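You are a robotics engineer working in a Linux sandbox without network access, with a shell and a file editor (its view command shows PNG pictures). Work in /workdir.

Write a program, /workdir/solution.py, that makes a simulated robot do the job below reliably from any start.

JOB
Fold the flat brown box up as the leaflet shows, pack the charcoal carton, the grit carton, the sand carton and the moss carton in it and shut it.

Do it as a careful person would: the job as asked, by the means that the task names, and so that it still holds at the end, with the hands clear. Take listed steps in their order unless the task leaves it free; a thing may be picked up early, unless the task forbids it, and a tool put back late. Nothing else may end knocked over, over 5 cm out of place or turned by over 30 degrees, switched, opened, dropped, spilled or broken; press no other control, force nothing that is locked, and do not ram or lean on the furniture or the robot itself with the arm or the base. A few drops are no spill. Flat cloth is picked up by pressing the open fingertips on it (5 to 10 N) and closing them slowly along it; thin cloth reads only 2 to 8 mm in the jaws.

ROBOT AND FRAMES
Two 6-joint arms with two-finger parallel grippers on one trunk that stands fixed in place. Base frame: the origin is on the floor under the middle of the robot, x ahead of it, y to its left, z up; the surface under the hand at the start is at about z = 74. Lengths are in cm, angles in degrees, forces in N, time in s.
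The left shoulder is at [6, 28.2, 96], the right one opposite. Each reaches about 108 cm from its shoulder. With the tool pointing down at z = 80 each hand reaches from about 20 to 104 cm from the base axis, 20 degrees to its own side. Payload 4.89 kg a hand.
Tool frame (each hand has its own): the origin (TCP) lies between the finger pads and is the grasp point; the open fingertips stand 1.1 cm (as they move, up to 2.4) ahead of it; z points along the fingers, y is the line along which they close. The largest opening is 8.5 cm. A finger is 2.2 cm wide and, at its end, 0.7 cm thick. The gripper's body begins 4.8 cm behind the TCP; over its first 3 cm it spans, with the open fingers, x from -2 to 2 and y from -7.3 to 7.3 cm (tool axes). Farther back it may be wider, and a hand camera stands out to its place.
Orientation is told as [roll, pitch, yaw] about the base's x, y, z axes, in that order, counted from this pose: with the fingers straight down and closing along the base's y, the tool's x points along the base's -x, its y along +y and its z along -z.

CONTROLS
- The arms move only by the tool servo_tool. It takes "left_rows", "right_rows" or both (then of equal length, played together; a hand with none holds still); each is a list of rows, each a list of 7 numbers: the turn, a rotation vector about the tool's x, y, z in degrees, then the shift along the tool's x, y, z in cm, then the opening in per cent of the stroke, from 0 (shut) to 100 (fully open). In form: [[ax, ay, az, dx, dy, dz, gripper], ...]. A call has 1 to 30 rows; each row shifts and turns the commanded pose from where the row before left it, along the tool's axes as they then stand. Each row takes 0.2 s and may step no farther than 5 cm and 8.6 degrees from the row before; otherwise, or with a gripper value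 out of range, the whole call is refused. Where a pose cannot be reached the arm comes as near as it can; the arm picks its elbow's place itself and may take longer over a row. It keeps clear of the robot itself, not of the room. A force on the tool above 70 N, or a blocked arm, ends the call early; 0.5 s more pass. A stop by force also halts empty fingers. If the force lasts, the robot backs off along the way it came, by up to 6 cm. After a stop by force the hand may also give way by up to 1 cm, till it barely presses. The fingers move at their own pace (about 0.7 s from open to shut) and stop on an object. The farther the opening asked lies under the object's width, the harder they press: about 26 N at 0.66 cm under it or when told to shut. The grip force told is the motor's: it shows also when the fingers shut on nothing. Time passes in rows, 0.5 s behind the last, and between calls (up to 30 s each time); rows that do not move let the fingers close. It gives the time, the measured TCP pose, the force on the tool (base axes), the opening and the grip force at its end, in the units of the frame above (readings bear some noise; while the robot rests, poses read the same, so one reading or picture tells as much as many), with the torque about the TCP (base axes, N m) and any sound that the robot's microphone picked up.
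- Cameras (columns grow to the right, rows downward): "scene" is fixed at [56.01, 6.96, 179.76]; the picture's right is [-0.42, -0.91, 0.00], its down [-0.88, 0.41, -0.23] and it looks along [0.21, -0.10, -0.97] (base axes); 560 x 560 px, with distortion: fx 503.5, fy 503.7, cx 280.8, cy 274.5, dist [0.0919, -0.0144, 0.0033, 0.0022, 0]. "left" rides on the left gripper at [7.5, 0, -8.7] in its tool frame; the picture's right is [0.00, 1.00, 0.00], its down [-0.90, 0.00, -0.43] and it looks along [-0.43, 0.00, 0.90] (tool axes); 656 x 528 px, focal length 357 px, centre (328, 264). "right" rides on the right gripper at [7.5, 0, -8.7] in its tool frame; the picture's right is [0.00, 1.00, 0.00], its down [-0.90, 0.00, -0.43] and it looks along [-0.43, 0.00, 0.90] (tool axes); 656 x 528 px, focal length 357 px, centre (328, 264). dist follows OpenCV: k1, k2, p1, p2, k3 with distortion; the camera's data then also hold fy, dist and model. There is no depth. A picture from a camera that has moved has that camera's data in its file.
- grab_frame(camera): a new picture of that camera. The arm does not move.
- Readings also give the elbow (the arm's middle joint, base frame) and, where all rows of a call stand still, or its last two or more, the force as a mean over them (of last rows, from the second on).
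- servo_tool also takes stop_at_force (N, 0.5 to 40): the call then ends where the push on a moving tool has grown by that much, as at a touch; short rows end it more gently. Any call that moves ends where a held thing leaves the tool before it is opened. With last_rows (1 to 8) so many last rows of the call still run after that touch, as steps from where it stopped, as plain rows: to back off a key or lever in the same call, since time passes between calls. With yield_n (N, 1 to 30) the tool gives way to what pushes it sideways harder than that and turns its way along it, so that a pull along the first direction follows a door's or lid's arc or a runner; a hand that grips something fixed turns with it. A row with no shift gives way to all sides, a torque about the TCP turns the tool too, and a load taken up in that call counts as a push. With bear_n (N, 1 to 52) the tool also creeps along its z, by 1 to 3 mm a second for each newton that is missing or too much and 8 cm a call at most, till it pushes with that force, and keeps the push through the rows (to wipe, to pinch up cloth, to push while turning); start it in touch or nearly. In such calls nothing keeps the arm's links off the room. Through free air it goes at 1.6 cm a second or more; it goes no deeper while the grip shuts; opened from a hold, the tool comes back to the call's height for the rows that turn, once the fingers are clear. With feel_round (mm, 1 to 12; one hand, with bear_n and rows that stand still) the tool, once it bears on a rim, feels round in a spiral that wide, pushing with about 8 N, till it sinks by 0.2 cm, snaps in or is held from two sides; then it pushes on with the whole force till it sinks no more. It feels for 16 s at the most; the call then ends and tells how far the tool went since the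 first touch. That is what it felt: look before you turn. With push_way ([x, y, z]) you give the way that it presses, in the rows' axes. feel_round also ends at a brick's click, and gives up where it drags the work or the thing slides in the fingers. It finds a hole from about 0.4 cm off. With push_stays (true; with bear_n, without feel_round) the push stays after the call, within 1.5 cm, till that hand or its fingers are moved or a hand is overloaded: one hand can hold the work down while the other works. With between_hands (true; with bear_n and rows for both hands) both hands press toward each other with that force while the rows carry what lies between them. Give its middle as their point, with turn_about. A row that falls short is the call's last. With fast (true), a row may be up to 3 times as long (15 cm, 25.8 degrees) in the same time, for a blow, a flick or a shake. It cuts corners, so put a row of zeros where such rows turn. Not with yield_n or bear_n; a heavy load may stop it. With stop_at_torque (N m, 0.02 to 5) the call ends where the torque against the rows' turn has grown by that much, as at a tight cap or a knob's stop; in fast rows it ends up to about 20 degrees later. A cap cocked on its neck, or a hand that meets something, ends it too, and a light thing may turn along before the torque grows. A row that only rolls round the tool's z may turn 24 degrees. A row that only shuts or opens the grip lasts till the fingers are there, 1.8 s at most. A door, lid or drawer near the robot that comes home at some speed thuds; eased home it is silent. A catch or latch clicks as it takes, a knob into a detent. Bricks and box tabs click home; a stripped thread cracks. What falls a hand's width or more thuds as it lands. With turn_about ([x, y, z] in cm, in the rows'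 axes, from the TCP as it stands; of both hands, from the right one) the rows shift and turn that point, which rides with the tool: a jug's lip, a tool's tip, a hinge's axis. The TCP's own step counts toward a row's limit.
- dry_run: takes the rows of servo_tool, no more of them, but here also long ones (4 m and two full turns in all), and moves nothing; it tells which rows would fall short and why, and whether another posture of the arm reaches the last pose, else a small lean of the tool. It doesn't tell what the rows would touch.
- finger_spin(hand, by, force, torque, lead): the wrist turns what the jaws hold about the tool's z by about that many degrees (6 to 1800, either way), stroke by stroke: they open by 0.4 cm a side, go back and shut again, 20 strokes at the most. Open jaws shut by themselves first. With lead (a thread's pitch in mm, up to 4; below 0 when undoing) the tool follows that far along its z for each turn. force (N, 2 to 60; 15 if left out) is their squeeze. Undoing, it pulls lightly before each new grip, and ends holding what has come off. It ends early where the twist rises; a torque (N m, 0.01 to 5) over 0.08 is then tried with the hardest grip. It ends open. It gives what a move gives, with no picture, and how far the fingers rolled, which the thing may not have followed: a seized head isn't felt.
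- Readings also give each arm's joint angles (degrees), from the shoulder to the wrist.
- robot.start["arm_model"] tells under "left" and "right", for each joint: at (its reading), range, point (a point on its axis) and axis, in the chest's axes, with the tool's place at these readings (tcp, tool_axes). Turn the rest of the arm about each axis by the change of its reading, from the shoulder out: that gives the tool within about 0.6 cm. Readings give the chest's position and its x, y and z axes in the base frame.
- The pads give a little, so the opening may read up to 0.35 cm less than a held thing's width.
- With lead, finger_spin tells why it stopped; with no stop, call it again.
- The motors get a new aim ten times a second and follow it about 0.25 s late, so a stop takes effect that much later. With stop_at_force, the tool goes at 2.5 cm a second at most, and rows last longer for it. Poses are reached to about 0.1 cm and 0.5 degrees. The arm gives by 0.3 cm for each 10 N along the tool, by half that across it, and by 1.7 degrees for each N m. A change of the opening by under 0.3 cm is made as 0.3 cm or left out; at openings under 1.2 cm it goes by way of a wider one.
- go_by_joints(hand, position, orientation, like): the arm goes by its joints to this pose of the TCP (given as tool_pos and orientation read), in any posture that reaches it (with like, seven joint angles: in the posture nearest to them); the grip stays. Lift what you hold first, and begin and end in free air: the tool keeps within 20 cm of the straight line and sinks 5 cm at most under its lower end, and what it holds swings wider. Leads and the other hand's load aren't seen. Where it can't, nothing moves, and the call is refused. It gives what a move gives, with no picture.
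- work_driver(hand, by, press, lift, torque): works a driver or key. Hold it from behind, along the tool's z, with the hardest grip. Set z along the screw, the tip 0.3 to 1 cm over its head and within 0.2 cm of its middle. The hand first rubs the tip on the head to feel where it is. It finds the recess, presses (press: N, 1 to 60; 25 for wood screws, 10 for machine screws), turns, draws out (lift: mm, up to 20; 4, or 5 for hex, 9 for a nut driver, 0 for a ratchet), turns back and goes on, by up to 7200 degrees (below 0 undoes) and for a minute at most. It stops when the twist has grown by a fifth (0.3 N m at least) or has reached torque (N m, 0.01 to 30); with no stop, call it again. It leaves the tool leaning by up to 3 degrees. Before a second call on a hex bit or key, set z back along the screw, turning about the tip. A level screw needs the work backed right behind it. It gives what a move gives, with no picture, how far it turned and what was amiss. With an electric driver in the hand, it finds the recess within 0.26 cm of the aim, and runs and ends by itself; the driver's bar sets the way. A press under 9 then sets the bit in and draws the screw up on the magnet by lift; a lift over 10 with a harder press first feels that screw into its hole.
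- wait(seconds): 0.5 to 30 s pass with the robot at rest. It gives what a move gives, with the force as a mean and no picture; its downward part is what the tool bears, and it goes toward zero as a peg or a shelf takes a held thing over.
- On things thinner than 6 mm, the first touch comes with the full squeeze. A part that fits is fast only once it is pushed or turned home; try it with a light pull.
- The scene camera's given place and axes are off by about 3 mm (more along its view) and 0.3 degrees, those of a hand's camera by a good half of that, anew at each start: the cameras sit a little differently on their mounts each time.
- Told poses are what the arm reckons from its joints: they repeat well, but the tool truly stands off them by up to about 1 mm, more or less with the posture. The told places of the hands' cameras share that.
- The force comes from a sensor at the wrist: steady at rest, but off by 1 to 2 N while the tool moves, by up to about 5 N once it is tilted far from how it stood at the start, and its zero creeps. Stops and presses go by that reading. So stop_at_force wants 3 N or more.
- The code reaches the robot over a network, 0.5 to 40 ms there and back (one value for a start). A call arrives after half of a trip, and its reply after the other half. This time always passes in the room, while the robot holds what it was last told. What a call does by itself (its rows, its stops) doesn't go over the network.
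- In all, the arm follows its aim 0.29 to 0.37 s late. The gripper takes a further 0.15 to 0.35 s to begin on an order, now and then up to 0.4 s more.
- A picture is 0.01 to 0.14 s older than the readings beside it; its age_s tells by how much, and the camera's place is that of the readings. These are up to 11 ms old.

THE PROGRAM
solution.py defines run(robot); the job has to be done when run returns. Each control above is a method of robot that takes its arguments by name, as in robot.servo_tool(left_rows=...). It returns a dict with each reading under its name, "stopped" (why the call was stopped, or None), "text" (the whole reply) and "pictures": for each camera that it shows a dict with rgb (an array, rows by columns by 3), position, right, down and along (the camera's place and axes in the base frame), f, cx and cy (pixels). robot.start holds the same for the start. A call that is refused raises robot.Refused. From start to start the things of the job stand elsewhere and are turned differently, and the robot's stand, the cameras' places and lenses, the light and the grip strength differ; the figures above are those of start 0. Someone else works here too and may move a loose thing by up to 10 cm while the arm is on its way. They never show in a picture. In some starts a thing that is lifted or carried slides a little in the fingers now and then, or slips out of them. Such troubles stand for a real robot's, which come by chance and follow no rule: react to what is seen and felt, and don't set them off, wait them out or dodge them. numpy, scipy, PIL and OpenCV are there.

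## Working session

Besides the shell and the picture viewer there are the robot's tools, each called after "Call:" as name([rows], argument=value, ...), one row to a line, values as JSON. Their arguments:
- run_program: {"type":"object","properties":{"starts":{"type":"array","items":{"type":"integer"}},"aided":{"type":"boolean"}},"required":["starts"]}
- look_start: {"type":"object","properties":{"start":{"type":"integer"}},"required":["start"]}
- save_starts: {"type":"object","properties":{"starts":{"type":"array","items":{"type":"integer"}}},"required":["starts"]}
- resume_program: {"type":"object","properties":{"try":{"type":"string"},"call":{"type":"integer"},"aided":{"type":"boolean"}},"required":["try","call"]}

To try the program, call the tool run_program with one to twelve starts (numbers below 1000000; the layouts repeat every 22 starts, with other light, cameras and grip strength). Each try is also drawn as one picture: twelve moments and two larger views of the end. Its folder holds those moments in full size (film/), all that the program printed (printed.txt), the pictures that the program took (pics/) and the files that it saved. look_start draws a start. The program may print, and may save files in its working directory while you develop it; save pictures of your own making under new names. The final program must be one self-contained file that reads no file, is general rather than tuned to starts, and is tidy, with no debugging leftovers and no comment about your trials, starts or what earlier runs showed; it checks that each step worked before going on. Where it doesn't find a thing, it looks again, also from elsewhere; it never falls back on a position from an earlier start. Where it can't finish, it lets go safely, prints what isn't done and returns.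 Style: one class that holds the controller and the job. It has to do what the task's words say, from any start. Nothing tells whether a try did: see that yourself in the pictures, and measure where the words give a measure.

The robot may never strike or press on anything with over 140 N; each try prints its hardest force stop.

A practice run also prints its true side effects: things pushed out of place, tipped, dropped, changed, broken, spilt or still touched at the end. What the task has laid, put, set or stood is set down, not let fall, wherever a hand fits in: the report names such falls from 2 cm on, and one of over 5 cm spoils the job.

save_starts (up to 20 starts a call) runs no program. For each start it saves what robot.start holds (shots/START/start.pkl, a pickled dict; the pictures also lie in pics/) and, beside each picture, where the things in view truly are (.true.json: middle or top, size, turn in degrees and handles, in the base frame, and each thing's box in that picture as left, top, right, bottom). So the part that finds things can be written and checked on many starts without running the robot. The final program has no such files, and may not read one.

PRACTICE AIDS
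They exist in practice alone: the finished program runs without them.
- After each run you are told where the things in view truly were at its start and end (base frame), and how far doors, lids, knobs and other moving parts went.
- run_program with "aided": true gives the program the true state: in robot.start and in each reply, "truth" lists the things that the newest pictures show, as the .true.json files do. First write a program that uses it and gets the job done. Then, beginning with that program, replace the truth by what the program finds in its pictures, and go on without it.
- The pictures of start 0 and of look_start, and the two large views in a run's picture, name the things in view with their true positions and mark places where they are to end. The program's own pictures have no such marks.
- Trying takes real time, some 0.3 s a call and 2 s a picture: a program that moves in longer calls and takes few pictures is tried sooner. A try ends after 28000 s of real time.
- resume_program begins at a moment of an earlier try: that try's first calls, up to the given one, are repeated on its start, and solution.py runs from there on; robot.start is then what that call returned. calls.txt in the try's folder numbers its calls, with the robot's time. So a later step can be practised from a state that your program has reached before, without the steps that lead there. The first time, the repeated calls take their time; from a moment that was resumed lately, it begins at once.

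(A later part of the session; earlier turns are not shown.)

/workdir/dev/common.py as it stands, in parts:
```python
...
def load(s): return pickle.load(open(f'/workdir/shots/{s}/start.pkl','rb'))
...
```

View /workdir/dev/a.png

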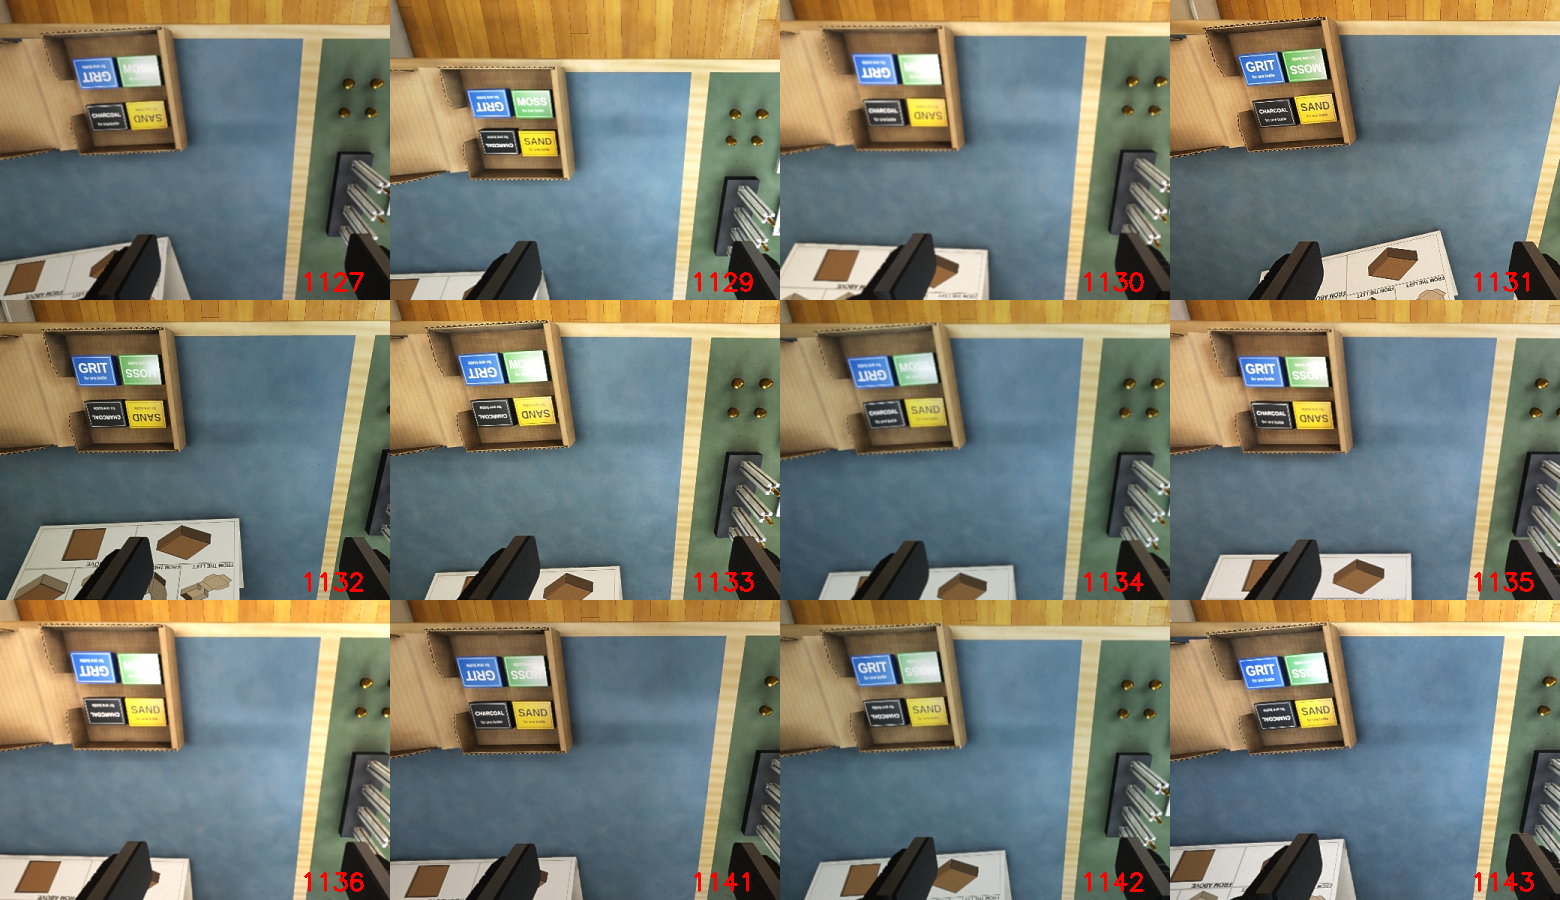

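View /workdir/dev/b.png

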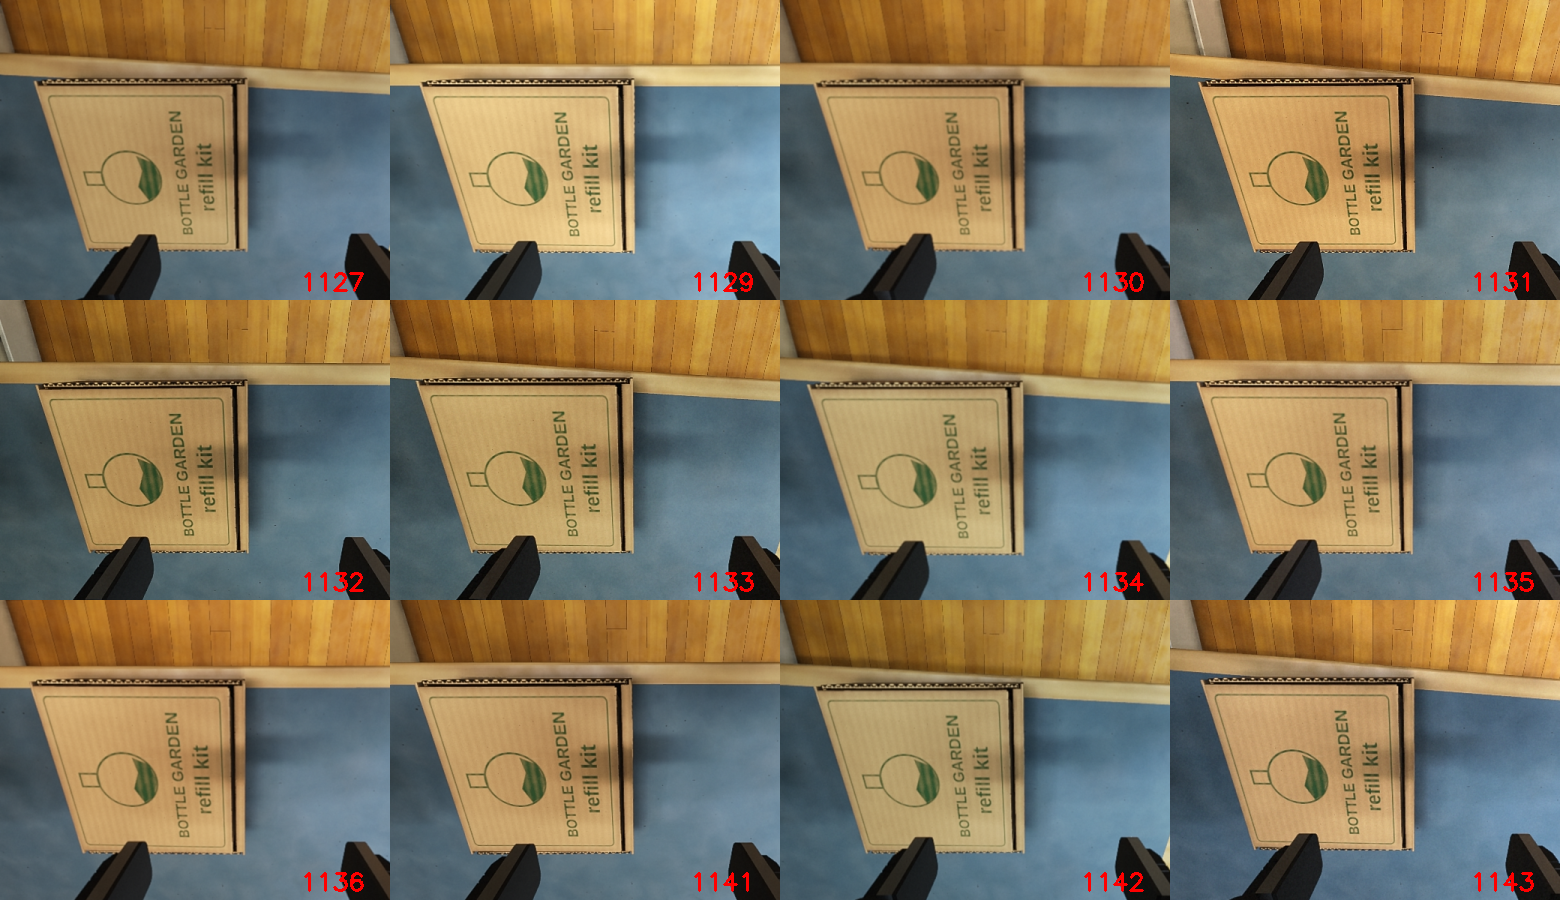

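Call:
run_program(starts=[1122,1145,1124,1125,1126,1128,1137,1138,1139,1140])

```text
start 1122: the program ran to its end; ended at 666 s after 281 calls; force stops 0; side effects: none; picture: runs/085_start1122/film.png
truly, at the start (base frame, cm): flat brown box middle [81.8, -15.7, 74.2], turned -174.0 degrees; charcoal carton middle [79.8, 17.4, 75.0], turned 56.0 degrees; flat brown box inside top [81.8, -15.8, 74.3], turned -174.0 degrees; grit carton middle [97.6, 10.4, 75.0], turned -100.0 degrees; sand carton middle [80.7, 7.9, 75.0], turned 39.0 degrees; moss carton middle [68.8, 11.4, 75.0], turned 173.0 degrees; flat brown box right back ear middle [71.7, -28.0, 74.2], turned to -0.0 degrees (shut 90.0, open 0.0); flat brown box right side middle [70.5, -16.8, 74.2], turned to -0.0 degrees (shut 90.0, open 0.0); finial middle [68.2, 33.4, 75.4], turned -90.0 degrees; flat brown box back wall middle [82.9, -27.0, 74.2], turned to -0.1 degrees (shut 90.0, open 0.0); flat brown box right lid wing middle [73.8, -39.1, 74.1], turned to -0.0 degrees (shut 90.0, open 0.0); finial middle [72.8, 33.4, 75.4], turned -90.0 degrees; finial middle [68.2, 38.0, 75.4], turned -90.0 degrees; flat brown box lid middle [84.0, -37.7, 74.1], turned to 0.1 degrees (shut 90.0, open 0.0); finial middle [72.8, 38.0, 75.4], turned -90.0 degrees; corner post middle [81.8, 36.5, 81.9], turned -90.0 degrees
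truly, at the end (base frame, cm): flat brown box middle [69.8, -9.0, 74.1], turned -180.0 degrees; charcoal carton middle [73.0, -12.7, 75.3], turned 90.0 degrees; flat brown box inside top [69.8, -9.2, 74.3], turned -180.0 degrees; grit carton middle [80.9, 8.3, 77.1], turned -98.0 degrees; sand carton middle [80.7, 7.9, 75.0], turned 39.0 degrees; moss carton middle [68.8, 11.4, 75.0], turned 173.0 degrees; flat brown box lid flap middle [69.9, -37.4, 83.8], turned to 81.8 degrees (shut 90.0, open 0.0); flat brown box left lid wing middle [78.1, -29.8, 80.9], turned to 90.7 degrees (shut 90.0, open 0.0); flat brown box right lid wing middle [61.7, -29.9, 80.9], turned to 88.8 degrees (shut 90.0, open 0.0); flat brown box lid middle [69.9, -30.3, 78.9], turned to -1.1 degrees (shut 90.0, open 0.0); flat brown box wall top middle [69.7, -0.6, 79.5], turned to 87.7 degrees (shut 90.0, open 0.0); flat brown box left front ear middle [75.4, -0.6, 76.8], turned to 89.6 degrees (shut 90.0, open 0.0); flat brown box front wall middle [69.7, -0.3, 76.8], turned to 89.5 degrees (shut 90.0, open 0.0); flat brown box inner wall middle [69.7, -1.0, 76.9], turned to 91.5 degrees (shut 90.0, open 0.0); flat brown box right front ear middle [64.0, -0.7, 76.8], turned to 89.6 degrees (shut 90.0, open 0.0); flat brown box left back ear middle [75.5, -17.4, 76.8], turned to 88.6 degrees (shut 90.0, open 0.0)
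truly, parts that move: flat brown box right back ear turns from 90 (shut) to 0 (open) degrees: -0 at the start, -78.9 to 165.9 on the way, 88.1 at the end; flat brown box right side turns from 90 (shut) to 0 (open) degrees: -0 at the start, -0.6 to 161.2 on the way, 90.2 at the end; flat brown box back wall turns from 90 (shut) to 0 (open) degrees: -0.1 at the start, -0.2 to 90.7 on the way, 21.3 at the end; flat brown box right lid wing turns from 90 (shut) to 0 (open) degrees: -0 at the start, -0.2 to 166.1 on the way, 88.8 at the end; flat brown box lid turns from 90 (shut) to 0 (open) degrees: 0.1 at the start, -1.5 to 5 on the way, -1.1 at the end; flat brown box inner wall turns from 90 (shut) to 0 (open) degrees: 0 at the start, -0.6 to 109.4 on the way, 91.5 at the end; flat brown box wall top turns from 90 (shut) to 0 (open) degrees: -0 at the start, -0 to 97.9 on the way, 87.7 at the end; flat brown box front wall turns from 90 (shut) to 0 (open) degrees: 0 at the start, -0.1 to 90.5 on the way, 89.5 at the end
Setback: the box and the cartons were not all found.
Setback: the box and the cartons were not all found.
Setback: the box and the cartons were not all found.
Setback: the box and the cartons were not all found.
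Not done: packing the cartons, shutting the lid.

start 1145: the program ran to its end; ended at 496 s after 236 calls; force stops 0; side effects: none; picture: runs/085_start1145/film.png
truly, at the start (base frame, cm): flat brown box middle [73.1, -14.1, 74.1], turned -170.0 degrees; charcoal carton middle [69.2, 13.2, 75.0], turned -4.0 degrees; flat brown box inside top [73.1, -14.2, 74.3], turned -170.0 degrees; grit carton middle [81.9, 13.0, 75.0], turned 149.0 degrees; sand carton middle [68.2, 25.5, 75.0], turned -3.0 degrees; moss carton middle [100.3, 4.1, 75.0], turned -60.0 degrees; corner post middle [81.8, 36.5, 81.9], turned -90.0 degrees; finial middle [68.2, 38.0, 75.4], turned -90.0 degrees; finial middle [72.8, 38.0, 75.4], turned -90.0 degrees; finial middle [68.2, 33.4, 75.4], turned -90.0 degrees; finial middle [72.8, 33.4, 75.4], turned -90.0 degrees; corner post middle [86.4, 36.5, 81.9], turned -90.0 degrees; flat brown box right side middle [61.9, -16.0, 74.1], turned to 0.0 degrees (shut 90.0, open 0.0); corner post middle [91.0, 36.5, 81.9], turned -90.0 degrees; top frame middle [72.2, 52.2, 74.5], turned -90.0 degrees; flat brown box right front ear middle [60.0, -4.9, 74.1], turned to -0.0 degrees (shut 90.0, open 0.0)
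truly, at the end (base frame, cm): flat brown box middle [69.9, -7.5, 74.1], turned 180.0 degrees; flat brown box lid middle [69.9, -8.2, 79.6], turned to 91.5 degrees (shut 90.0, open 0.0); flat brown box wall top middle [69.9, 0.9, 79.5], turned to 87.6 degrees (shut 90.0, open 0.0); flat brown box right lid wing middle [61.7, -7.8, 77.5], turned to 90.3 degrees (shut 90.0, open 0.0); flat brown box right side middle [61.2, -7.5, 76.8], turned to 89.9 degrees (shut 90.0, open 0.0); flat brown box lid flap middle [69.9, 0.0, 77.5], turned to 88.1 degrees (shut 90.0, open 0.0); flat brown box back wall middle [69.9, -16.2, 76.8], turned to 87.5 degrees (shut 90.0, open 0.0); flat brown box right back ear middle [64.2, -15.8, 76.8], turned to 89.5 degrees (shut 90.0, open 0.0); flat brown box left lid wing middle [78.0, -7.8, 77.5], turned to 91.3 degrees (shut 90.0, open 0.0); flat brown box inner wall middle [69.9, 0.5, 76.9], turned to 91.7 degrees (shut 90.0, open 0.0); flat brown box front wall middle [69.9, 1.2, 76.8], turned to 89.5 degrees (shut 90.0, open 0.0); flat brown box right front ear middle [64.2, 0.9, 76.8], turned to 89.6 degrees (shut 90.0, open 0.0); flat brown box left side middle [78.5, -7.5, 76.8], turned to 89.9 degrees (shut 90.0, open 0.0); leaflet middle [112.3, -25.7, 87.3], turned -74.0 degrees
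truly, parts that move: flat brown box right side turns from 90 (shut) to 0 (open) degrees: 0 at the start, -0.8 to 161.2 on the way, 89.9 at the end; flat brown box right front ear turns from 90 (shut) to 0 (open) degrees: -0 at the start, -44 to 166 on the way, 89.6 at the end; flat brown box lid turns from 90 (shut) to 0 (open) degrees: 0 at the start, -2.3 to 91.9 on the way, 91.5 at the end; flat brown box right lid wing turns from 90 (shut) to 0 (open) degrees: 0 at the start, -0.1 to 167.9 on the way, 90.3 at the end; flat brown box inner wall turns from 90 (shut) to 0 (open) degrees: -0 at the start, -0 to 109.5 on the way, 91.7 at the end; flat brown box wall top turns from 90 (shut) to 0 (open) degrees: -0 at the start, -0 to 98.1 on the way, 87.6 at the end; flat brown box back wall turns from 90 (shut) to 0 (open) degrees: -0 at the start, -0.3 to 90.6 on the way, 87.5 at the end; flat brown box lid flap turns from 90 (shut) to 0 (open) degrees: 0 at the start, 0 to 154.7 on the way, 88.1 at the end
The box is folded, packed and shut.

start 1124: the program ran to its end; ended at 540 s after 250 calls; force stops 0; side effects: none; picture: runs/085_start1124/film.png
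truly, at the start (base frame, cm): flat brown box middle [75.2, -25.1, 74.1], turned 150.0 degrees; charcoal carton middle [87.4, 7.6, 75.0], turned 84.0 degrees; flat brown box inside top [75.2, -25.3, 74.3], turned 150.0 degrees; grit carton middle [66.8, 1.7, 75.0], turned 25.0 degrees; sand carton middle [98.0, -3.0, 75.0], turned -178.0 degrees; moss carton middle [97.1, 10.0, 75.0], turned -1.0 degrees; flat brown box right back ear middle [59.8, -29.3, 74.1], turned to 0.0 degrees (shut 90.0, open 0.0); flat brown box right lid wing middle [55.2, -39.5, 74.1], turned to 0.0 degrees (shut 90.0, open 0.0); finial middle [68.2, 23.4, 75.4], turned -90.0 degrees; finial middle [68.2, 28.0, 75.4], turned -90.0 degrees; finial middle [72.8, 23.4, 75.4], turned -90.0 degrees; flat brown box right side middle [65.4, -19.5, 74.1], turned to -0.0 degrees (shut 90.0, open 0.0); finial middle [72.8, 28.0, 75.4], turned -90.0 degrees; corner post middle [81.8, 26.5, 81.9], turned -90.0 degrees; flat brown box back wall middle [69.6, -34.9, 74.1], turned to -0.0 degrees (shut 90.0, open 0.0); flat brown box lid middle [64.2, -44.3, 74.1], turned to -0.0 degrees (shut 90.0, open 0.0)
truly, at the end (base frame, cm): flat brown box lid middle [69.5, -14.0, 79.7], turned to 90.8 degrees (shut 90.0, open 0.0); flat brown box wall top middle [69.1, -4.9, 79.5], turned to 86.8 degrees (shut 90.0, open 0.0); flat brown box right lid wing middle [61.3, -14.0, 77.6], turned to 89.7 degrees (shut 90.0, open 0.0); flat brown box right side middle [60.9, -13.7, 76.8], turned to 90.3 degrees (shut 90.0, open 0.0); flat brown box lid flap middle [69.1, -5.8, 77.7], turned to 88.7 degrees (shut 90.0, open 0.0); flat brown box back wall middle [69.9, -22.1, 76.8], turned to 87.5 degrees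 (shut 90.0, open 0.0); flat brown box right back ear middle [64.2, -21.9, 76.8], turned to 89.6 degrees (shut 90.0, open 0.0); flat brown box left lid wing middle [77.6, -13.2, 77.6], turned to 91.6 degrees (shut 90.0, open 0.0); flat brown box inner wall middle [69.1, -5.3, 76.9], turned to 92.4 degrees (shut 90.0, open 0.0); flat brown box front wall middle [69.1, -4.6, 76.8], turned to 89.5 degrees (shut 90.0, open 0.0); flat brown box right front ear middle [63.4, -5.2, 76.8], turned to 89.6 degrees (shut 90.0, open 0.0); flat brown box left side middle [78.1, -12.9, 76.8], turned to 90.3 degrees (shut 90.0, open 0.0); finial middle [68.2, 23.4, 75.4], turned -90.0 degrees; finial middle [72.8, 23.4, 75.4], turned -90.0 degrees
truly, parts that move: flat brown box right back ear turns from 90 (shut) to 0 (open) degrees: 0 at the start, -78.9 to 167 on the way, 89.6 at the end; flat brown box right lid wing turns from 90 (shut) to 0 (open) degrees: 0 at the start, 0 to 166.9 on the way, 89.7 at the end; flat brown box right side turns from 90 (shut) to 0 (open) degrees: -0 at the start, -0.3 to 161.2 on the way, 90.3 at the end; flat brown box back wall turns from 90 (shut) to 0 (open) degrees: -0 at the start, -0.2 to 90.6 on the way, 87.5 at the end; flat brown box lid turns from 90 (shut) to 0 (open) degrees: -0 at the start, -2 to 91.2 on the way, 90.8 at the end; flat brown box left back ear turns from 90 (shut) to 0 (open) degrees: 0 at the start, -78.9 to 166.4 on the way, 89.5 at the end; flat brown box left side turns from 90 (shut) to 0 (open) degrees: -0 at the start, -0 to 161.3 on the way, 90.3 at the end; flat brown box left lid wing turns from 90 (shut) to 0 (open) degrees: 0 at the start, 0 to 170 on the way, 91.6 at the end
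The box is folded, packed and shut.

start 1125: the program ran to its end; ended at 507 s after 236 calls; force stops 0; side effects: none; picture: runs/085_start1125/film.png
truly, at the start (base frame, cm): flat brown box middle [81.4, -26.2, 74.2], turned 167.0 degrees; charcoal carton middle [81.9, 3.1, 75.0], turned 33.0 degrees; flat brown box inside top [81.4, -26.3, 74.3], turned 167.0 degrees; grit carton middle [77.8, 25.6, 75.0], turned -109.0 degrees; sand carton middle [86.7, 18.2, 75.0], turned -117.0 degrees; moss carton middle [69.3, 4.1, 75.0], turned 73.0 degrees; flat brown box right back ear middle [67.8, -34.5, 74.2], turned to -0.0 degrees (shut 90.0, open 0.0); flat brown box right side middle [70.4, -23.6, 74.2], turned to -0.0 degrees (shut 90.0, open 0.0); flat brown box right lid wing middle [66.3, -45.7, 74.1], turned to -0.0 degrees (shut 90.0, open 0.0); flat brown box back wall middle [78.8, -37.2, 74.2], turned to -0.1 degrees (shut 90.0, open 0.0); flat brown box lid middle [76.3, -47.7, 74.1], turned to 0.1 degrees (shut 90.0, open 0.0); finial middle [68.2, 33.4, 75.4], turned -90.0 degrees; flat brown box right front ear middle [73.0, -12.6, 74.2], turned to 0.0 degrees (shut 90.0, open 0.0); finial middle [68.2, 38.0, 75.4], turned -90.0 degrees; finial middle [72.8, 33.4, 75.4], turned -90.0 degrees; flat brown box front wall middle [84.0, -15.2, 74.2], turned to 0.0 degrees (shut 90.0, open 0.0)
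truly, at the end (base frame, cm): flat brown box middle [69.7, -13.1, 74.1], turned -177.0 degrees; flat brown box lid middle [69.7, -13.8, 79.6], turned to 91.7 degrees (shut 90.0, open 0.0); flat brown box wall top middle [69.2, -4.8, 79.5], turned to 86.7 degrees (shut 90.0, open 0.0); flat brown box right lid wing middle [61.5, -13.9, 77.5], turned to 90.1 degrees (shut 90.0, open 0.0); flat brown box right side middle [61.1, -13.6, 76.8], turned to 90.1 degrees (shut 90.0, open 0.0); flat brown box lid flap middle [69.3, -5.6, 77.5], turned to 88.0 degrees (shut 90.0, open 0.0); flat brown box back wall middle [70.2, -21.9, 76.8], turned to 87.6 degrees (shut 90.0, open 0.0); flat brown box right back ear middle [64.5, -21.8, 76.8], turned to 89.5 degrees (shut 90.0, open 0.0); flat brown box left lid wing middle [77.9, -13.0, 77.5], turned to 91.1 degrees (shut 90.0, open 0.0); flat brown box inner wall middle [69.2, -5.2, 76.9], turned to 92.5 degrees (shut 90.0, open 0.0); flat brown box front wall middle [69.2, -4.4, 76.8], turned to 89.5 degrees (shut 90.0, open 0.0); flat brown box right front ear middle [63.5, -5.1, 76.8], turned to 89.6 degrees (shut 90.0, open 0.0); flat brown box left side middle [78.3, -12.6, 76.8], turned to 90.1 degrees (shut 90.0, open 0.0); leaflet middle [108.3, -13.0, 87.3], turned -81.0 degrees
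truly, parts that move: flat brown box right back ear turns from 90 (shut) to 0 (open) degrees: -0 at the start, -78.9 to 165.9 on the way, 89.5 at the end; flat brown box right side turns from 90 (shut) to 0 (open) degrees: -0 at the start, -0.6 to 161.2 on the way, 90.1 at the end; flat brown box right lid wing turns from 90 (shut) to 0 (open) degrees: -0 at the start, -0 to 167.6 on the way, 90.1 at the end; flat brown box back wall turns from 90 (shut) to 0 (open) degrees: -0.1 at the start, -0.1 to 90.7 on the way, 87.6 at the end; flat brown box lid turns from 90 (shut) to 0 (open) degrees: 0.1 at the start, -1.9 to 92 on the way, 91.7 at the end; flat brown box right front ear turns from 90 (shut) to 0 (open) degrees: 0 at the start, -78.8 to 165.3 on the way, 89.6 at the end; flat brown box front wall turns from 90 (shut) to 0 (open) degrees: 0 at the start, 0 to 90.5 on the way, 89.5 at the end; flat brown box left back ear turns from 90 (shut) to 0 (open) degrees: -0 at the start, -78.9 to 166.6 on the way, 89.5 at the end
The box is folded, packed and shut.

start 1126: the program ran to its end; ended at 509 s after 242 calls; force stops 0; side effects: none; picture: runs/085_start1126/film.png
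truly, at the start (base frame, cm): flat brown box middle [82.4, -21.9, 74.2], turned -160.0 degrees; charcoal carton middle [79.7, 8.8, 75.0], turned -121.0 degrees; flat brown box inside top [82.5, -22.0, 74.3], turned -160.0 degrees; grit carton middle [90.8, 4.3, 75.0], turned -106.0 degrees; sand carton middle [90.4, 20.4, 75.0], turned -145.0 degrees; moss carton middle [99.8, 6.5, 75.0], turned 72.0 degrees; finial middle [73.2, 28.4, 75.4], turned -90.0 degrees; finial middle [73.2, 33.0, 75.4], turned -90.0 degrees; finial middle [77.8, 28.4, 75.4], turned -90.0 degrees; finial middle [77.8, 33.0, 75.4], turned -90.0 degrees; flat brown box right back ear middle [75.6, -36.3, 74.2], turned to -0.0 degrees (shut 90.0, open 0.0); flat brown box right side middle [71.8, -25.7, 74.2], turned to -0.0 degrees (shut 90.0, open 0.0); corner post middle [86.8, 31.5, 81.9], turned -90.0 degrees; top frame middle [77.2, 47.2, 74.5], turned -90.0 degrees; flat brown box right front ear middle [68.0, -15.1, 74.2], turned to 0.0 degrees (shut 90.0, open 0.0); flat brown box right lid wing middle [80.4, -46.5, 74.1], turned to -0.0 degrees (shut 90.0, open 0.0)
truly, at the end (base frame, cm): flat brown box middle [74.8, -8.9, 74.1], turned -180.0 degrees; flat brown box lid middle [74.8, -9.6, 79.6], turned to 91.6 degrees (shut 90.0, open 0.0); flat brown box wall top middle [74.8, -0.6, 79.5], turned to 87.4 degrees (shut 90.0, open 0.0); flat brown box right lid wing middle [66.6, -9.3, 77.5], turned to 88.8 degrees (shut 90.0, open 0.0); flat brown box right side middle [66.2, -9.0, 76.8], turned to 90.1 degrees (shut 90.0, open 0.0); flat brown box lid flap middle [74.8, -1.4, 77.5], turned to 88.0 degrees (shut 90.0, open 0.0); flat brown box back wall middle [74.9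, -17.7, 76.8], turned to 87.5 degrees (shut 90.0, open 0.0); flat brown box right back ear middle [69.1, -17.3, 76.8], turned to 89.5 degrees (shut 90.0, open 0.0); flat brown box left lid wing middle [83.0, -9.2, 77.5], turned to 91.0 degrees (shut 90.0, open 0.0); flat brown box inner wall middle [74.8, -0.9, 76.9], turned to 91.9 degrees (shut 90.0, open 0.0); flat brown box front wall middle [74.7, -0.2, 76.8], turned to 89.5 degrees (shut 90.0, open 0.0); flat brown box right front ear middle [69.0, -0.6, 76.8], turned to 89.6 degrees (shut 90.0, open 0.0); flat brown box left side middle [83.5, -8.9, 76.8], turned to 89.6 degrees (shut 90.0, open 0.0); finial middle [73.2, 28.4, 75.4], turned -90.0 degrees; finial middle [77.8, 28.4, 75.4], turned -90.0 degrees
truly, parts that move: flat brown box right back ear turns from 90 (shut) to 0 (open) degrees: -0 at the start, -78.6 to 165.4 on the way, 89.5 at the end; flat brown box right side turns from 90 (shut) to 0 (open) degrees: -0 at the start, -0.4 to 161 on the way, 90.1 at the end; flat brown box right front ear turns from 90 (shut) to 0 (open) degrees: 0 at the start, -78.6 to 165.1 on the way, 89.6 at the end; flat brown box right lid wing turns from 90 (shut) to 0 (open) degrees: -0 at the start, -0.2 to 165.3 on the way, 88.8 at the end; flat brown box back wall turns from 90 (shut) to 0 (open) degrees: -0.1 at the start, -0.2 to 90.9 on the way, 87.5 at the end; flat brown box inner wall turns from 90 (shut) to 0 (open) degrees: 0 at the start, 0 to 110.3 on the way, 91.9 at the end; flat brown box lid turns from 90 (shut) to 0 (open) degrees: 0.1 at the start, -2.2 to 91.9 on the way, 91.6 at the end; flat brown box wall top turns from 90 (shut) to 0 (open) degrees: -0 at the start, -0 to 97.9 on the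 way, 87.4 at the end
The box is folded, packed and shut.

start 1128: the program ran to its end; ended at 494 s after 228 calls; force stops 0; side effects: none; picture: runs/085_start1128/film.png
truly, at the start (base frame, cm): flat brown box middle [77.9, -4.4, 74.1], turned -151.0 degrees; charcoal carton middle [78.3, 20.2, 75.0], turned -8.0 degrees; flat brown box inside top [78.0, -4.5, 74.3], turned -151.0 degrees; grit carton middle [87.6, 17.5, 75.0], turned 172.0 degrees; sand carton middle [81.6, 28.9, 75.0], turned -57.0 degrees; moss carton middle [98.3, 20.8, 75.0], turned -51.0 degrees; flat brown box right front ear middle [62.6, 0.0, 74.1], turned to -0.0 degrees (shut 90.0, open 0.0); flat brown box right side middle [68.1, -9.9, 74.1], turned to -0.0 degrees (shut 90.0, open 0.0); finial middle [68.2, 38.4, 75.4], turned -90.0 degrees; finial middle [68.2, 43.0, 75.4], turned -90.0 degrees; finial middle [72.8, 38.4, 75.4], turned -90.0 degrees; flat brown box right back ear middle [73.5, -19.7, 74.1], turned to 0.0 degrees (shut 90.0, open 0.0); flat brown box front wall middle [72.4, 5.5, 74.1], turned to -0.0 degrees (shut 90.0, open 0.0); flat brown box wall top middle [71.0, 8.1, 74.1], turned to -0.0 degrees (shut 90.0, open 0.0); finial middle [72.8, 43.0, 75.4], turned -90.0 degrees; flat brown box inner wall middle [69.6, 10.7, 74.1], turned to -0.0 degrees (shut 90.0, open 0.0)
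truly, at the end (base frame, cm): flat brown box middle [69.9, 2.9, 74.1], turned -180.0 degrees; flat brown box lid middle [69.9, 2.1, 79.6], turned to 91.5 degrees (shut 90.0, open 0.0); flat brown box wall top middle [69.9, 11.2, 79.5], turned to 88.1 degrees (shut 90.0, open 0.0); flat brown box right lid wing middle [61.7, 2.5, 77.5], turned to 89.8 degrees (shut 90.0, open 0.0); flat brown box right side middle [61.2, 2.8, 76.8], turned to 90.1 degrees (shut 90.0, open 0.0); flat brown box lid flap middle [69.9, 10.4, 77.5], turned to 88.1 degrees (shut 90.0, open 0.0); flat brown box back wall middle [69.9, -5.9, 76.8], turned to 87.5 degrees (shut 90.0, open 0.0); flat brown box right back ear middle [64.2, -5.5, 76.8], turned to 89.5 degrees (shut 90.0, open 0.0); flat brown box left lid wing middle [78.0, 2.5, 77.5], turned to 91.3 degrees (shut 90.0, open 0.0); flat brown box inner wall middle [69.9, 10.8, 76.9], turned to 91.1 degrees (shut 90.0, open 0.0); flat brown box front wall middle [69.9, 11.5, 76.8], turned to 89.5 degrees (shut 90.0, open 0.0); flat brown box right front ear middle [64.2, 11.2, 76.8], turned to 89.6 degrees (shut 90.0, open 0.0); flat brown box left side middle [78.5, 2.9, 76.8], turned to 90.0 degrees (shut 90.0, open 0.0); leaflet middle [112.7, -17.2, 87.3], turned -74.0 degrees; corner post middle [81.8, 41.5, 81.9], turned -90.0 degrees
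truly, parts that move: flat brown box right front ear turns from 90 (shut) to 0 (open) degrees: -0 at the start, -44 to 165.6 on the way, 89.6 at the end; flat brown box right side turns from 90 (shut) to 0 (open) degrees: -0 at the start, -0.3 to 161.1 on the way, 90.1 at the end; flat brown box right back ear turns from 90 (shut) to 0 (open) degrees: 0 at the start, -78.8 to 164.8 on the way, 89.5 at the end; flat brown box front wall turns from 90 (shut) to 0 (open) degrees: -0 at the start, -0 to 90.6 on the way, 89.5 at the end; flat brown box wall top turns from 90 (shut) to 0 (open) degrees: -0 at the start, -0 to 98 on the way, 88.1 at the end; flat brown box inner wall turns from 90 (shut) to 0 (open) degrees: -0 at the start, -0 to 109.5 on the way, 91.1 at the end; flat brown box left front ear turns from 90 (shut) to 0 (open) degrees: -0 at the start, -78.4 to 165.7 on the way, 89.6 at the end; flat brown box right lid wing turns from 90 (shut) to 0 (open) degrees: 0 at the start, 0 to 166.9 on the way, 89.8 at the end
The box is folded, packed and shut.

start 1137: the program ran to its end; ended at 522 s after 259 calls; force stops 0; side effects: none; picture: runs/085_start1137/film.png
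truly, at the start (base frame, cm): flat brown box middle [77.3, -26.6, 74.1], turned 164.0 degrees; charcoal carton middle [72.6, 2.4, 75.0], turned 73.0 degrees; flat brown box inside top [77.2, -26.8, 74.3], turned 164.0 degrees; grit carton middle [83.2, 16.6, 75.0], turned 156.0 degrees; sand carton middle [86.4, 3.0, 75.0], turned -106.0 degrees; moss carton middle [93.0, 15.2, 75.0], turned 97.0 degrees; finial middle [68.2, 23.4, 75.4], turned -90.0 degrees; finial middle [68.2, 28.0, 75.4], turned -90.0 degrees; finial middle [72.8, 23.4, 75.4], turned -90.0 degrees; finial middle [72.8, 28.0, 75.4], turned -90.0 degrees; corner post middle [81.8, 26.5, 81.9], turned -90.0 degrees; corner post middle [86.4, 26.5, 81.9], turned -90.0 degrees; flat brown box right back ear middle [63.3, -34.2, 74.1], turned to 0.0 degrees (shut 90.0, open 0.0); flat brown box right lid wing middle [61.2, -45.3, 74.1], turned to 0.0 degrees (shut 90.0, open 0.0); top frame middle [72.2, 42.2, 74.5], turned -90.0 degrees; corner post middle [91.0, 26.5, 81.9], turned -90.0 degrees
truly, at the end (base frame, cm): flat brown box middle [69.9, -14.2, 74.1], turned -175.0 degrees; charcoal carton middle [76.2, 4.7, 75.0], turned 72.0 degrees; flat brown box inside top [69.9, -14.3, 74.3], turned -175.0 degrees; grit carton middle [83.2, 16.6, 75.0], turned 156.0 degrees; sand carton middle [86.4, 3.0, 75.0], turned -106.0 degrees; moss carton middle [93.0, 15.2, 75.0], turned 97.0 degrees; flat brown box lid flap middle [72.5, -43.1, 81.2], turned to 93.7 degrees (shut 90.0, open 0.0); flat brown box right lid wing middle [63.7, -36.4, 79.4], turned to 89.9 degrees (shut 90.0, open 0.0); flat brown box left lid wing middle [79.9, -35.0, 79.4], turned to 92.2 degrees (shut 90.0, open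 0.0); flat brown box lid middle [71.8, -35.8, 77.3], turned to -1.1 degrees (shut 90.0, open 0.0); flat brown box left back ear middle [76.4, -22.1, 76.8], turned to 87.0 degrees (shut 90.0, open 0.0); flat brown box right back ear middle [64.9, -23.0, 76.8], turned to 89.9 degrees (shut 90.0, open 0.0); flat brown box back wall middle [70.9, -25.4, 74.8], turned to 14.2 degrees (shut 90.0, open 0.0); flat brown box right side middle [61.3, -14.9, 76.8], turned to 90.0 degrees (shut 90.0, open 0.0); flat brown box left side middle [78.5, -13.4, 76.8], turned to 90.0 degrees (shut 90.0, open 0.0); flat brown box wall top middle [69.2, -5.9, 79.5], turned to 87.3 degrees (shut 90.0, open 0.0)
truly, parts that move: flat brown box right back ear turns from 90 (shut) to 0 (open) degrees: 0 at the start, -78.9 to 169.8 on the way, 89.9 at the end; flat brown box right lid wing turns from 90 (shut) to 0 (open) degrees: 0 at the start, 0 to 167.8 on the way, 89.9 at the end; flat brown box back wall turns from 90 (shut) to 0 (open) degrees: -0 at the start, -0.2 to 91.2 on the way, 14.2 at the end; flat brown box left back ear turns from 90 (shut) to 0 (open) degrees: 0 at the start, -78.9 to 163.8 on the way, 87 at the end; flat brown box lid turns from 90 (shut) to 0 (open) degrees: 0 at the start, -2.1 to 5.3 on the way, -1.1 at the end; flat brown box right side turns from 90 (shut) to 0 (open) degrees: 0 at the start, -0.2 to 161.3 on the way, 90 at the end; flat brown box right front ear turns from 90 (shut) to 0 (open) degrees: -0 at the start, -78.9 to 162.8 on the way, 89.6 at the end; flat brown box left lid wing turns from 90 (shut) to 0 (open) degrees: 0 at the start, 0 to 171.4 on the way, 92.2 at the end
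Setback: the flap did not stay up.
Setback: the flap did not stay up.
Setback: the flap did not stay up.
Setback: the flap did not stay up.
Not done: folding the wings and the flap in, packing the cartons, shutting the lid.

start 1138: the program ran to its end; ended at 499 s after 232 calls; force stops 0; side effects: none; picture: runs/085_start1138/film.png
truly, at the start (base frame, cm): flat brown box middle [84.3, -21.4, 74.1], turned -164.0 degrees; charcoal carton middle [81.0, 21.8, 75.0], turned 58.0 degrees; flat brown box inside top [84.4, -21.6, 74.3], turned -164.0 degrees; grit carton middle [100.2, 4.5, 75.0], turned -124.0 degrees; sand carton middle [84.1, 13.8, 75.0], turned 9.0 degrees; moss carton middle [74.4, 10.2, 75.0], turned 6.0 degrees; finial middle [73.2, 28.4, 75.4], turned -90.0 degrees; finial middle [73.2, 33.0, 75.4], turned -90.0 degrees; finial middle [77.8, 28.4, 75.4], turned -90.0 degrees; corner post middle [86.8, 31.5, 81.9], turned -90.0 degrees; finial middle [77.8, 33.0, 75.4], turned -90.0 degrees; corner post middle [91.4, 31.5, 81.9], turned -90.0 degrees; top frame middle [77.2, 47.2, 74.5], turned -90.0 degrees; corner post middle [96.0, 31.5, 81.9], turned -90.0 degrees; flat brown box right side middle [73.4, -24.5, 74.1], turned to -0.0 degrees (shut 90.0, open 0.0); flat brown box right front ear middle [70.4, -13.6, 74.1], turned to -0.0 degrees (shut 90.0, open 0.0)
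truly, at the end (base frame, cm): flat brown box middle [75.1, -8.6, 74.1], turned -179.0 degrees; flat brown box lid middle [75.1, -9.4, 79.5], turned to 91.9 degrees (shut 90.0, open 0.0); flat brown box wall top middle [75.0, -0.3, 79.5], turned to 86.6 degrees (shut 90.0, open 0.0); flat brown box right lid wing middle [66.8, -9.1, 77.5], turned to 89.6 degrees (shut 90.0, open 0.0); flat brown box right side middle [66.4, -8.7, 76.8], turned to 90.1 degrees (shut 90.0, open 0.0); flat brown box lid flap middle [75.0, -1.1, 77.4], turned to 87.8 degrees (shut 90.0, open 0.0); flat brown box back wall middle [75.1, -17.4, 76.8], turned to 87.6 degrees (shut 90.0, open 0.0); flat brown box right back ear middle [69.4, -17.0, 76.8], turned to 89.5 degrees (shut 90.0, open 0.0); flat brown box left lid wing middle [83.2, -8.9, 77.5], turned to 91.5 degrees (shut 90.0, open 0.0); flat brown box inner wall middle [75.0, -0.7, 76.9], turned to 92.6 degrees (shut 90.0, open 0.0); flat brown box front wall middle [75.0, 0.1, 76.8], turned to 89.5 degrees (shut 90.0, open 0.0); flat brown box right front ear middle [69.3, -0.4, 76.8], turned to 89.6 degrees (shut 90.0, open 0.0); flat brown box left side middle [83.7, -8.5, 76.8], turned to 90.2 degrees (shut 90.0, open 0.0); leaflet middle [116.3, -30.9, 87.3], turned -76.0 degrees; finial middle [73.2, 28.4, 75.4], turned -90.0 degrees; finial middle [77.8, 28.4, 75.4], turned -90.0 degrees
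truly, parts that move: flat brown box right side turns from 90 (shut) to 0 (open) degrees: -0 at the start, -0.5 to 161.2 on the way, 90.1 at the end; flat brown box right front ear turns from 90 (shut) to 0 (open) degrees: -0 at the start, -78.8 to 164.4 on the way, 89.6 at the end; flat brown box right back ear turns from 90 (shut) to 0 (open) degrees: 0 at the start, -78.8 to 164.3 on the way, 89.5 at the end; flat brown box right lid wing turns from 90 (shut) to 0 (open) degrees: 0 at the start, -0.2 to 166.7 on the way, 89.6 at the end; flat brown box back wall turns from 90 (shut) to 0 (open) degrees: -0 at the start, -0.3 to 90.9 on the way, 87.6 at the end; flat brown box inner wall turns from 90 (shut) to 0 (open) degrees: -0 at the start, -0.6 to 110.1 on the way, 92.6 at the end; flat brown box lid turns from 90 (shut) to 0 (open) degrees: 0 at the start, -2.3 to 92.1 on the way, 91.9 at the end; flat brown box wall top turns from 90 (shut) to 0 (open) degrees: -0 at the start, -0 to 98.3 on the way, 86.6 at the end
The box is folded, packed and shut.

start 1139: the program ran to its end; ended at 474 s after 216 calls; force stops 0; side effects: none; picture: runs/085_start1139/film.png
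truly, at the start (base frame, cm): flat brown box middle [80.2, -7.4, 74.2], turned 174.0 degrees; charcoal carton middle [66.6, 17.3, 75.0], turned 89.0 degrees; flat brown box inside top [80.2, -7.6, 74.3], turned 174.0 degrees; grit carton middle [83.5, 19.6, 75.0], turned -45.0 degrees; sand carton middle [81.2, 35.5, 75.0], turned -126.0 degrees; moss carton middle [99.5, 21.7, 75.0], turned -151.0 degrees; flat brown box right back ear middle [67.8, -17.5, 74.2], turned to -0.0 degrees (shut 90.0, open 0.0); flat brown box right side middle [68.9, -6.3, 74.2], turned to -0.0 degrees (shut 90.0, open 0.0); flat brown box right lid wing middle [67.8, -28.8, 74.1], turned to -0.0 degrees (shut 90.0, open 0.0); flat brown box back wall middle [79.1, -18.7, 74.2], turned to -0.1 degrees (shut 90.0, open 0.0); finial middle [68.2, 43.4, 75.4], turned -90.0 degrees; corner post middle [81.8, 46.5, 81.9], turned -90.0 degrees; finial middle [72.8, 43.4, 75.4], turned -90.0 degrees; flat brown box right front ear middle [70.1, 4.9, 74.2], turned to 0.0 degrees (shut 90.0, open 0.0); finial middle [68.2, 48.0, 75.4], turned -90.0 degrees; flat brown box lid middle [78.0, -29.4, 74.1], turned to 0.1 degrees (shut 90.0, open 0.0)
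truly, at the end (base frame, cm): flat brown box middle [69.9, -0.7, 74.1], turned -180.0 degrees; flat brown box lid middle [69.9, -1.4, 79.6], turned to 91.3 degrees (shut 90.0, open 0.0); flat brown box wall top middle [69.9, 7.7, 79.5], turned to 86.4 degrees (shut 90.0, open 0.0); flat brown box right lid wing middle [61.7, -1.0, 77.5], turned to 89.9 degrees (shut 90.0, open 0.0); flat brown box right side middle [61.3, -0.7, 76.8], turned to 89.9 degrees (shut 90.0, open 0.0); flat brown box lid flap middle [69.9, 6.8, 77.6], turned to 88.2 degrees (shut 90.0, open 0.0); flat brown box back wall middle [70.0, -9.5, 76.8], turned to 87.5 degrees (shut 90.0, open 0.0); flat brown box right back ear middle [64.2, -9.0, 76.8], turned to 89.5 degrees (shut 90.0, open 0.0); flat brown box left lid wing middle [78.1, -1.0, 77.5], turned to 91.9 degrees (shut 90.0, open 0.0); flat brown box inner wall middle [69.9, 7.3, 76.9], turned to 92.8 degrees (shut 90.0, open 0.0); flat brown box front wall middle [69.9, 8.0, 76.8], turned to 89.5 degrees (shut 90.0, open 0.0); flat brown box right front ear middle [64.2, 7.6, 76.8], turned to 89.6 degrees (shut 90.0, open 0.0); flat brown box left side middle [78.6, -0.7, 76.8], turned to 89.9 degrees (shut 90.0, open 0.0)
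truly, parts that move: flat brown box right back ear turns from 90 (shut) to 0 (open) degrees: -0 at the start, -78.9 to 165.3 on the way, 89.5 at the end; flat brown box right side turns from 90 (shut) to 0 (open) degrees: -0 at the start, -0.3 to 161.3 on the way, 89.9 at the end; flat brown box right lid wing turns from 90 (shut) to 0 (open) degrees: -0 at the start, -0 to 166.8 on the way, 89.9 at the end; flat brown box back wall turns from 90 (shut) to 0 (open) degrees: -0.1 at the start, -0.2 to 90.7 on the way, 87.5 at the end; flat brown box right front ear turns from 90 (shut) to 0 (open) degrees: 0 at the start, -78.9 to 165.8 on the way, 89.6 at the end; flat brown box lid turns from 90 (shut) to 0 (open) degrees: 0.1 at the start, -3 to 91.9 on the way, 91.3 at the end; flat brown box lid flap turns from 90 (shut) to 0 (open) degrees: -0 at the start, -0 to 154.3 on the way, 88.2 at the end; flat brown box inner wall turns from 90 (shut) to 0 (open) degrees: 0 at the start, -0.6 to 108.9 on the way, 92.8 at the end
The box is folded, packed and shut.

start 1140: the program ran to its end; ended at 498 s after 230 calls; force stops 0; side effects: none; picture: runs/085_start1140/film.png
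truly, at the start (base frame, cm): flat brown box middle [76.5, -12.6, 74.2], turned -164.0 degrees; charcoal carton middle [69.4, 27.1, 75.0], turned 163.0 degrees; flat brown box inside top [76.6, -12.8, 74.3], turned -164.0 degrees; grit carton middle [75.4, 13.1, 75.0], turned 120.0 degrees; sand carton middle [95.3, 8.2, 75.0], turned -163.0 degrees; moss carton middle [102.7, 16.0, 75.0], turned -178.0 degrees; corner post middle [81.8, 36.5, 81.9], turned -90.0 degrees; finial middle [68.2, 38.0, 75.4], turned -90.0 degrees; finial middle [72.8, 38.0, 75.4], turned -90.0 degrees; finial middle [68.2, 33.4, 75.4], turned -90.0 degrees; finial middle [72.8, 33.4, 75.4], turned -90.0 degrees; corner post middle [86.4, 36.5, 81.9], turned -90.0 degrees; corner post middle [91.0, 36.5, 81.9], turned -90.0 degrees; top frame middle [72.2, 52.2, 74.5], turned -90.0 degrees; post holder middle [88.7, 36.5, 75.1], turned -90.0 degrees; corner post middle [95.6, 36.5, 81.9], turned -90.0 degrees
truly, at the end (base frame, cm): flat brown box middle [69.9, -5.6, 74.1], turned 180.0 degrees; flat brown box lid middle [69.9, -6.4, 79.6], turned to 91.7 degrees (shut 90.0, open 0.0); flat brown box wall top middle [69.9, 2.7, 79.5], turned to 89.8 degrees (shut 90.0, open 0.0); flat brown box right lid wing middle [61.7, -6.0, 77.5], turned to 90.1 degrees (shut 90.0, open 0.0); flat brown box right side middle [61.2, -5.6, 76.8], turned to 90.0 degrees (shut 90.0, open 0.0); flat brown box lid flap middle [69.9, 1.9, 77.5], turned to 88.0 degrees (shut 90.0, open 0.0); flat brown box back wall middle [69.8, -14.4, 76.8], turned to 87.6 degrees (shut 90.0, open 0.0); flat brown box right back ear middle [64.1, -14.0, 76.8], turned to 89.5 degrees (shut 90.0, open 0.0); flat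 brown box left lid wing middle [78.0, -6.0, 77.5], turned to 91.7 degrees (shut 90.0, open 0.0); flat brown box inner wall middle [69.9, 2.3, 76.8], turned to 89.4 degrees (shut 90.0, open 0.0); flat brown box front wall middle [69.9, 3.0, 76.8], turned to 89.5 degrees (shut 90.0, open 0.0); flat brown box right front ear middle [64.2, 2.7, 76.8], turned to 89.6 degrees (shut 90.0, open 0.0); flat brown box left side middle [78.5, -5.7, 76.8], turned to 90.2 degrees (shut 90.0, open 0.0)
truly, parts that move: flat brown box right lid wing turns from 90 (shut) to 0 (open) degrees: -0 at the start, -0 to 167.5 on the way, 90.1 at the end; flat brown box inner wall turns from 90 (shut) to 0 (open) degrees: 0 at the start, 0 to 109.1 on the way, 89.4 at the end; flat brown box lid turns from 90 (shut) to 0 (open) degrees: 0.1 at the start, -1.6 to 92 on the way, 91.7 at the end; flat brown box wall top turns from 90 (shut) to 0 (open) degrees: -0 at the start, -0 to 98.3 on the way, 89.8 at the end; flat brown box right back ear turns from 90 (shut) to 0 (open) degrees: -0 at the start, -78.9 to 163.7 on the way, 89.5 at the end; flat brown box front wall turns from 90 (shut) to 0 (open) degrees: 0 at the start, 0 to 90.5 on the way, 89.5 at the end; flat brown box lid flap turns from 90 (shut) to 0 (open) degrees: -0 at the start, -0 to 152.8 on the way, 88 at the end; flat brown box back wall turns from 90 (shut) to 0 (open) degrees: -0.1 at the start, -0.3 to 91.2 on the way, 87.6 at the end
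The box is folded, packed and shut.
```

```bash
cd /workdir/dev; cat > seq.py <<'E'
import glob,cv2,numpy as np,sys,json
I=[]
for r in sys.argv[1:]:
    L=[f for f in sorted(glob.glob(r+'/pics/*_left.png')) if json.load(open(f[:-3]+'json'))['position'][2]>120]
    for f in L:
        im=cv2.resize(cv2.imread(f)[:440,:520],(260,220),interpolation=cv2.INTER_AREA)
        cv2.putText(im,r[-4:]+' '+f[-12:-9],(120,212),0,.7,(0,0,255),2);I.append(im)
    while len(I)%6: I.append(0*I[0])
cv2.imwrite('a.png',np.vstack([np.hstack(I[i:i+6]) for i in range(0,len(I),6)]))
E
python seq.py ../runs/084_start1129 ../runs/084_start1133
```

```text
(no output)
```

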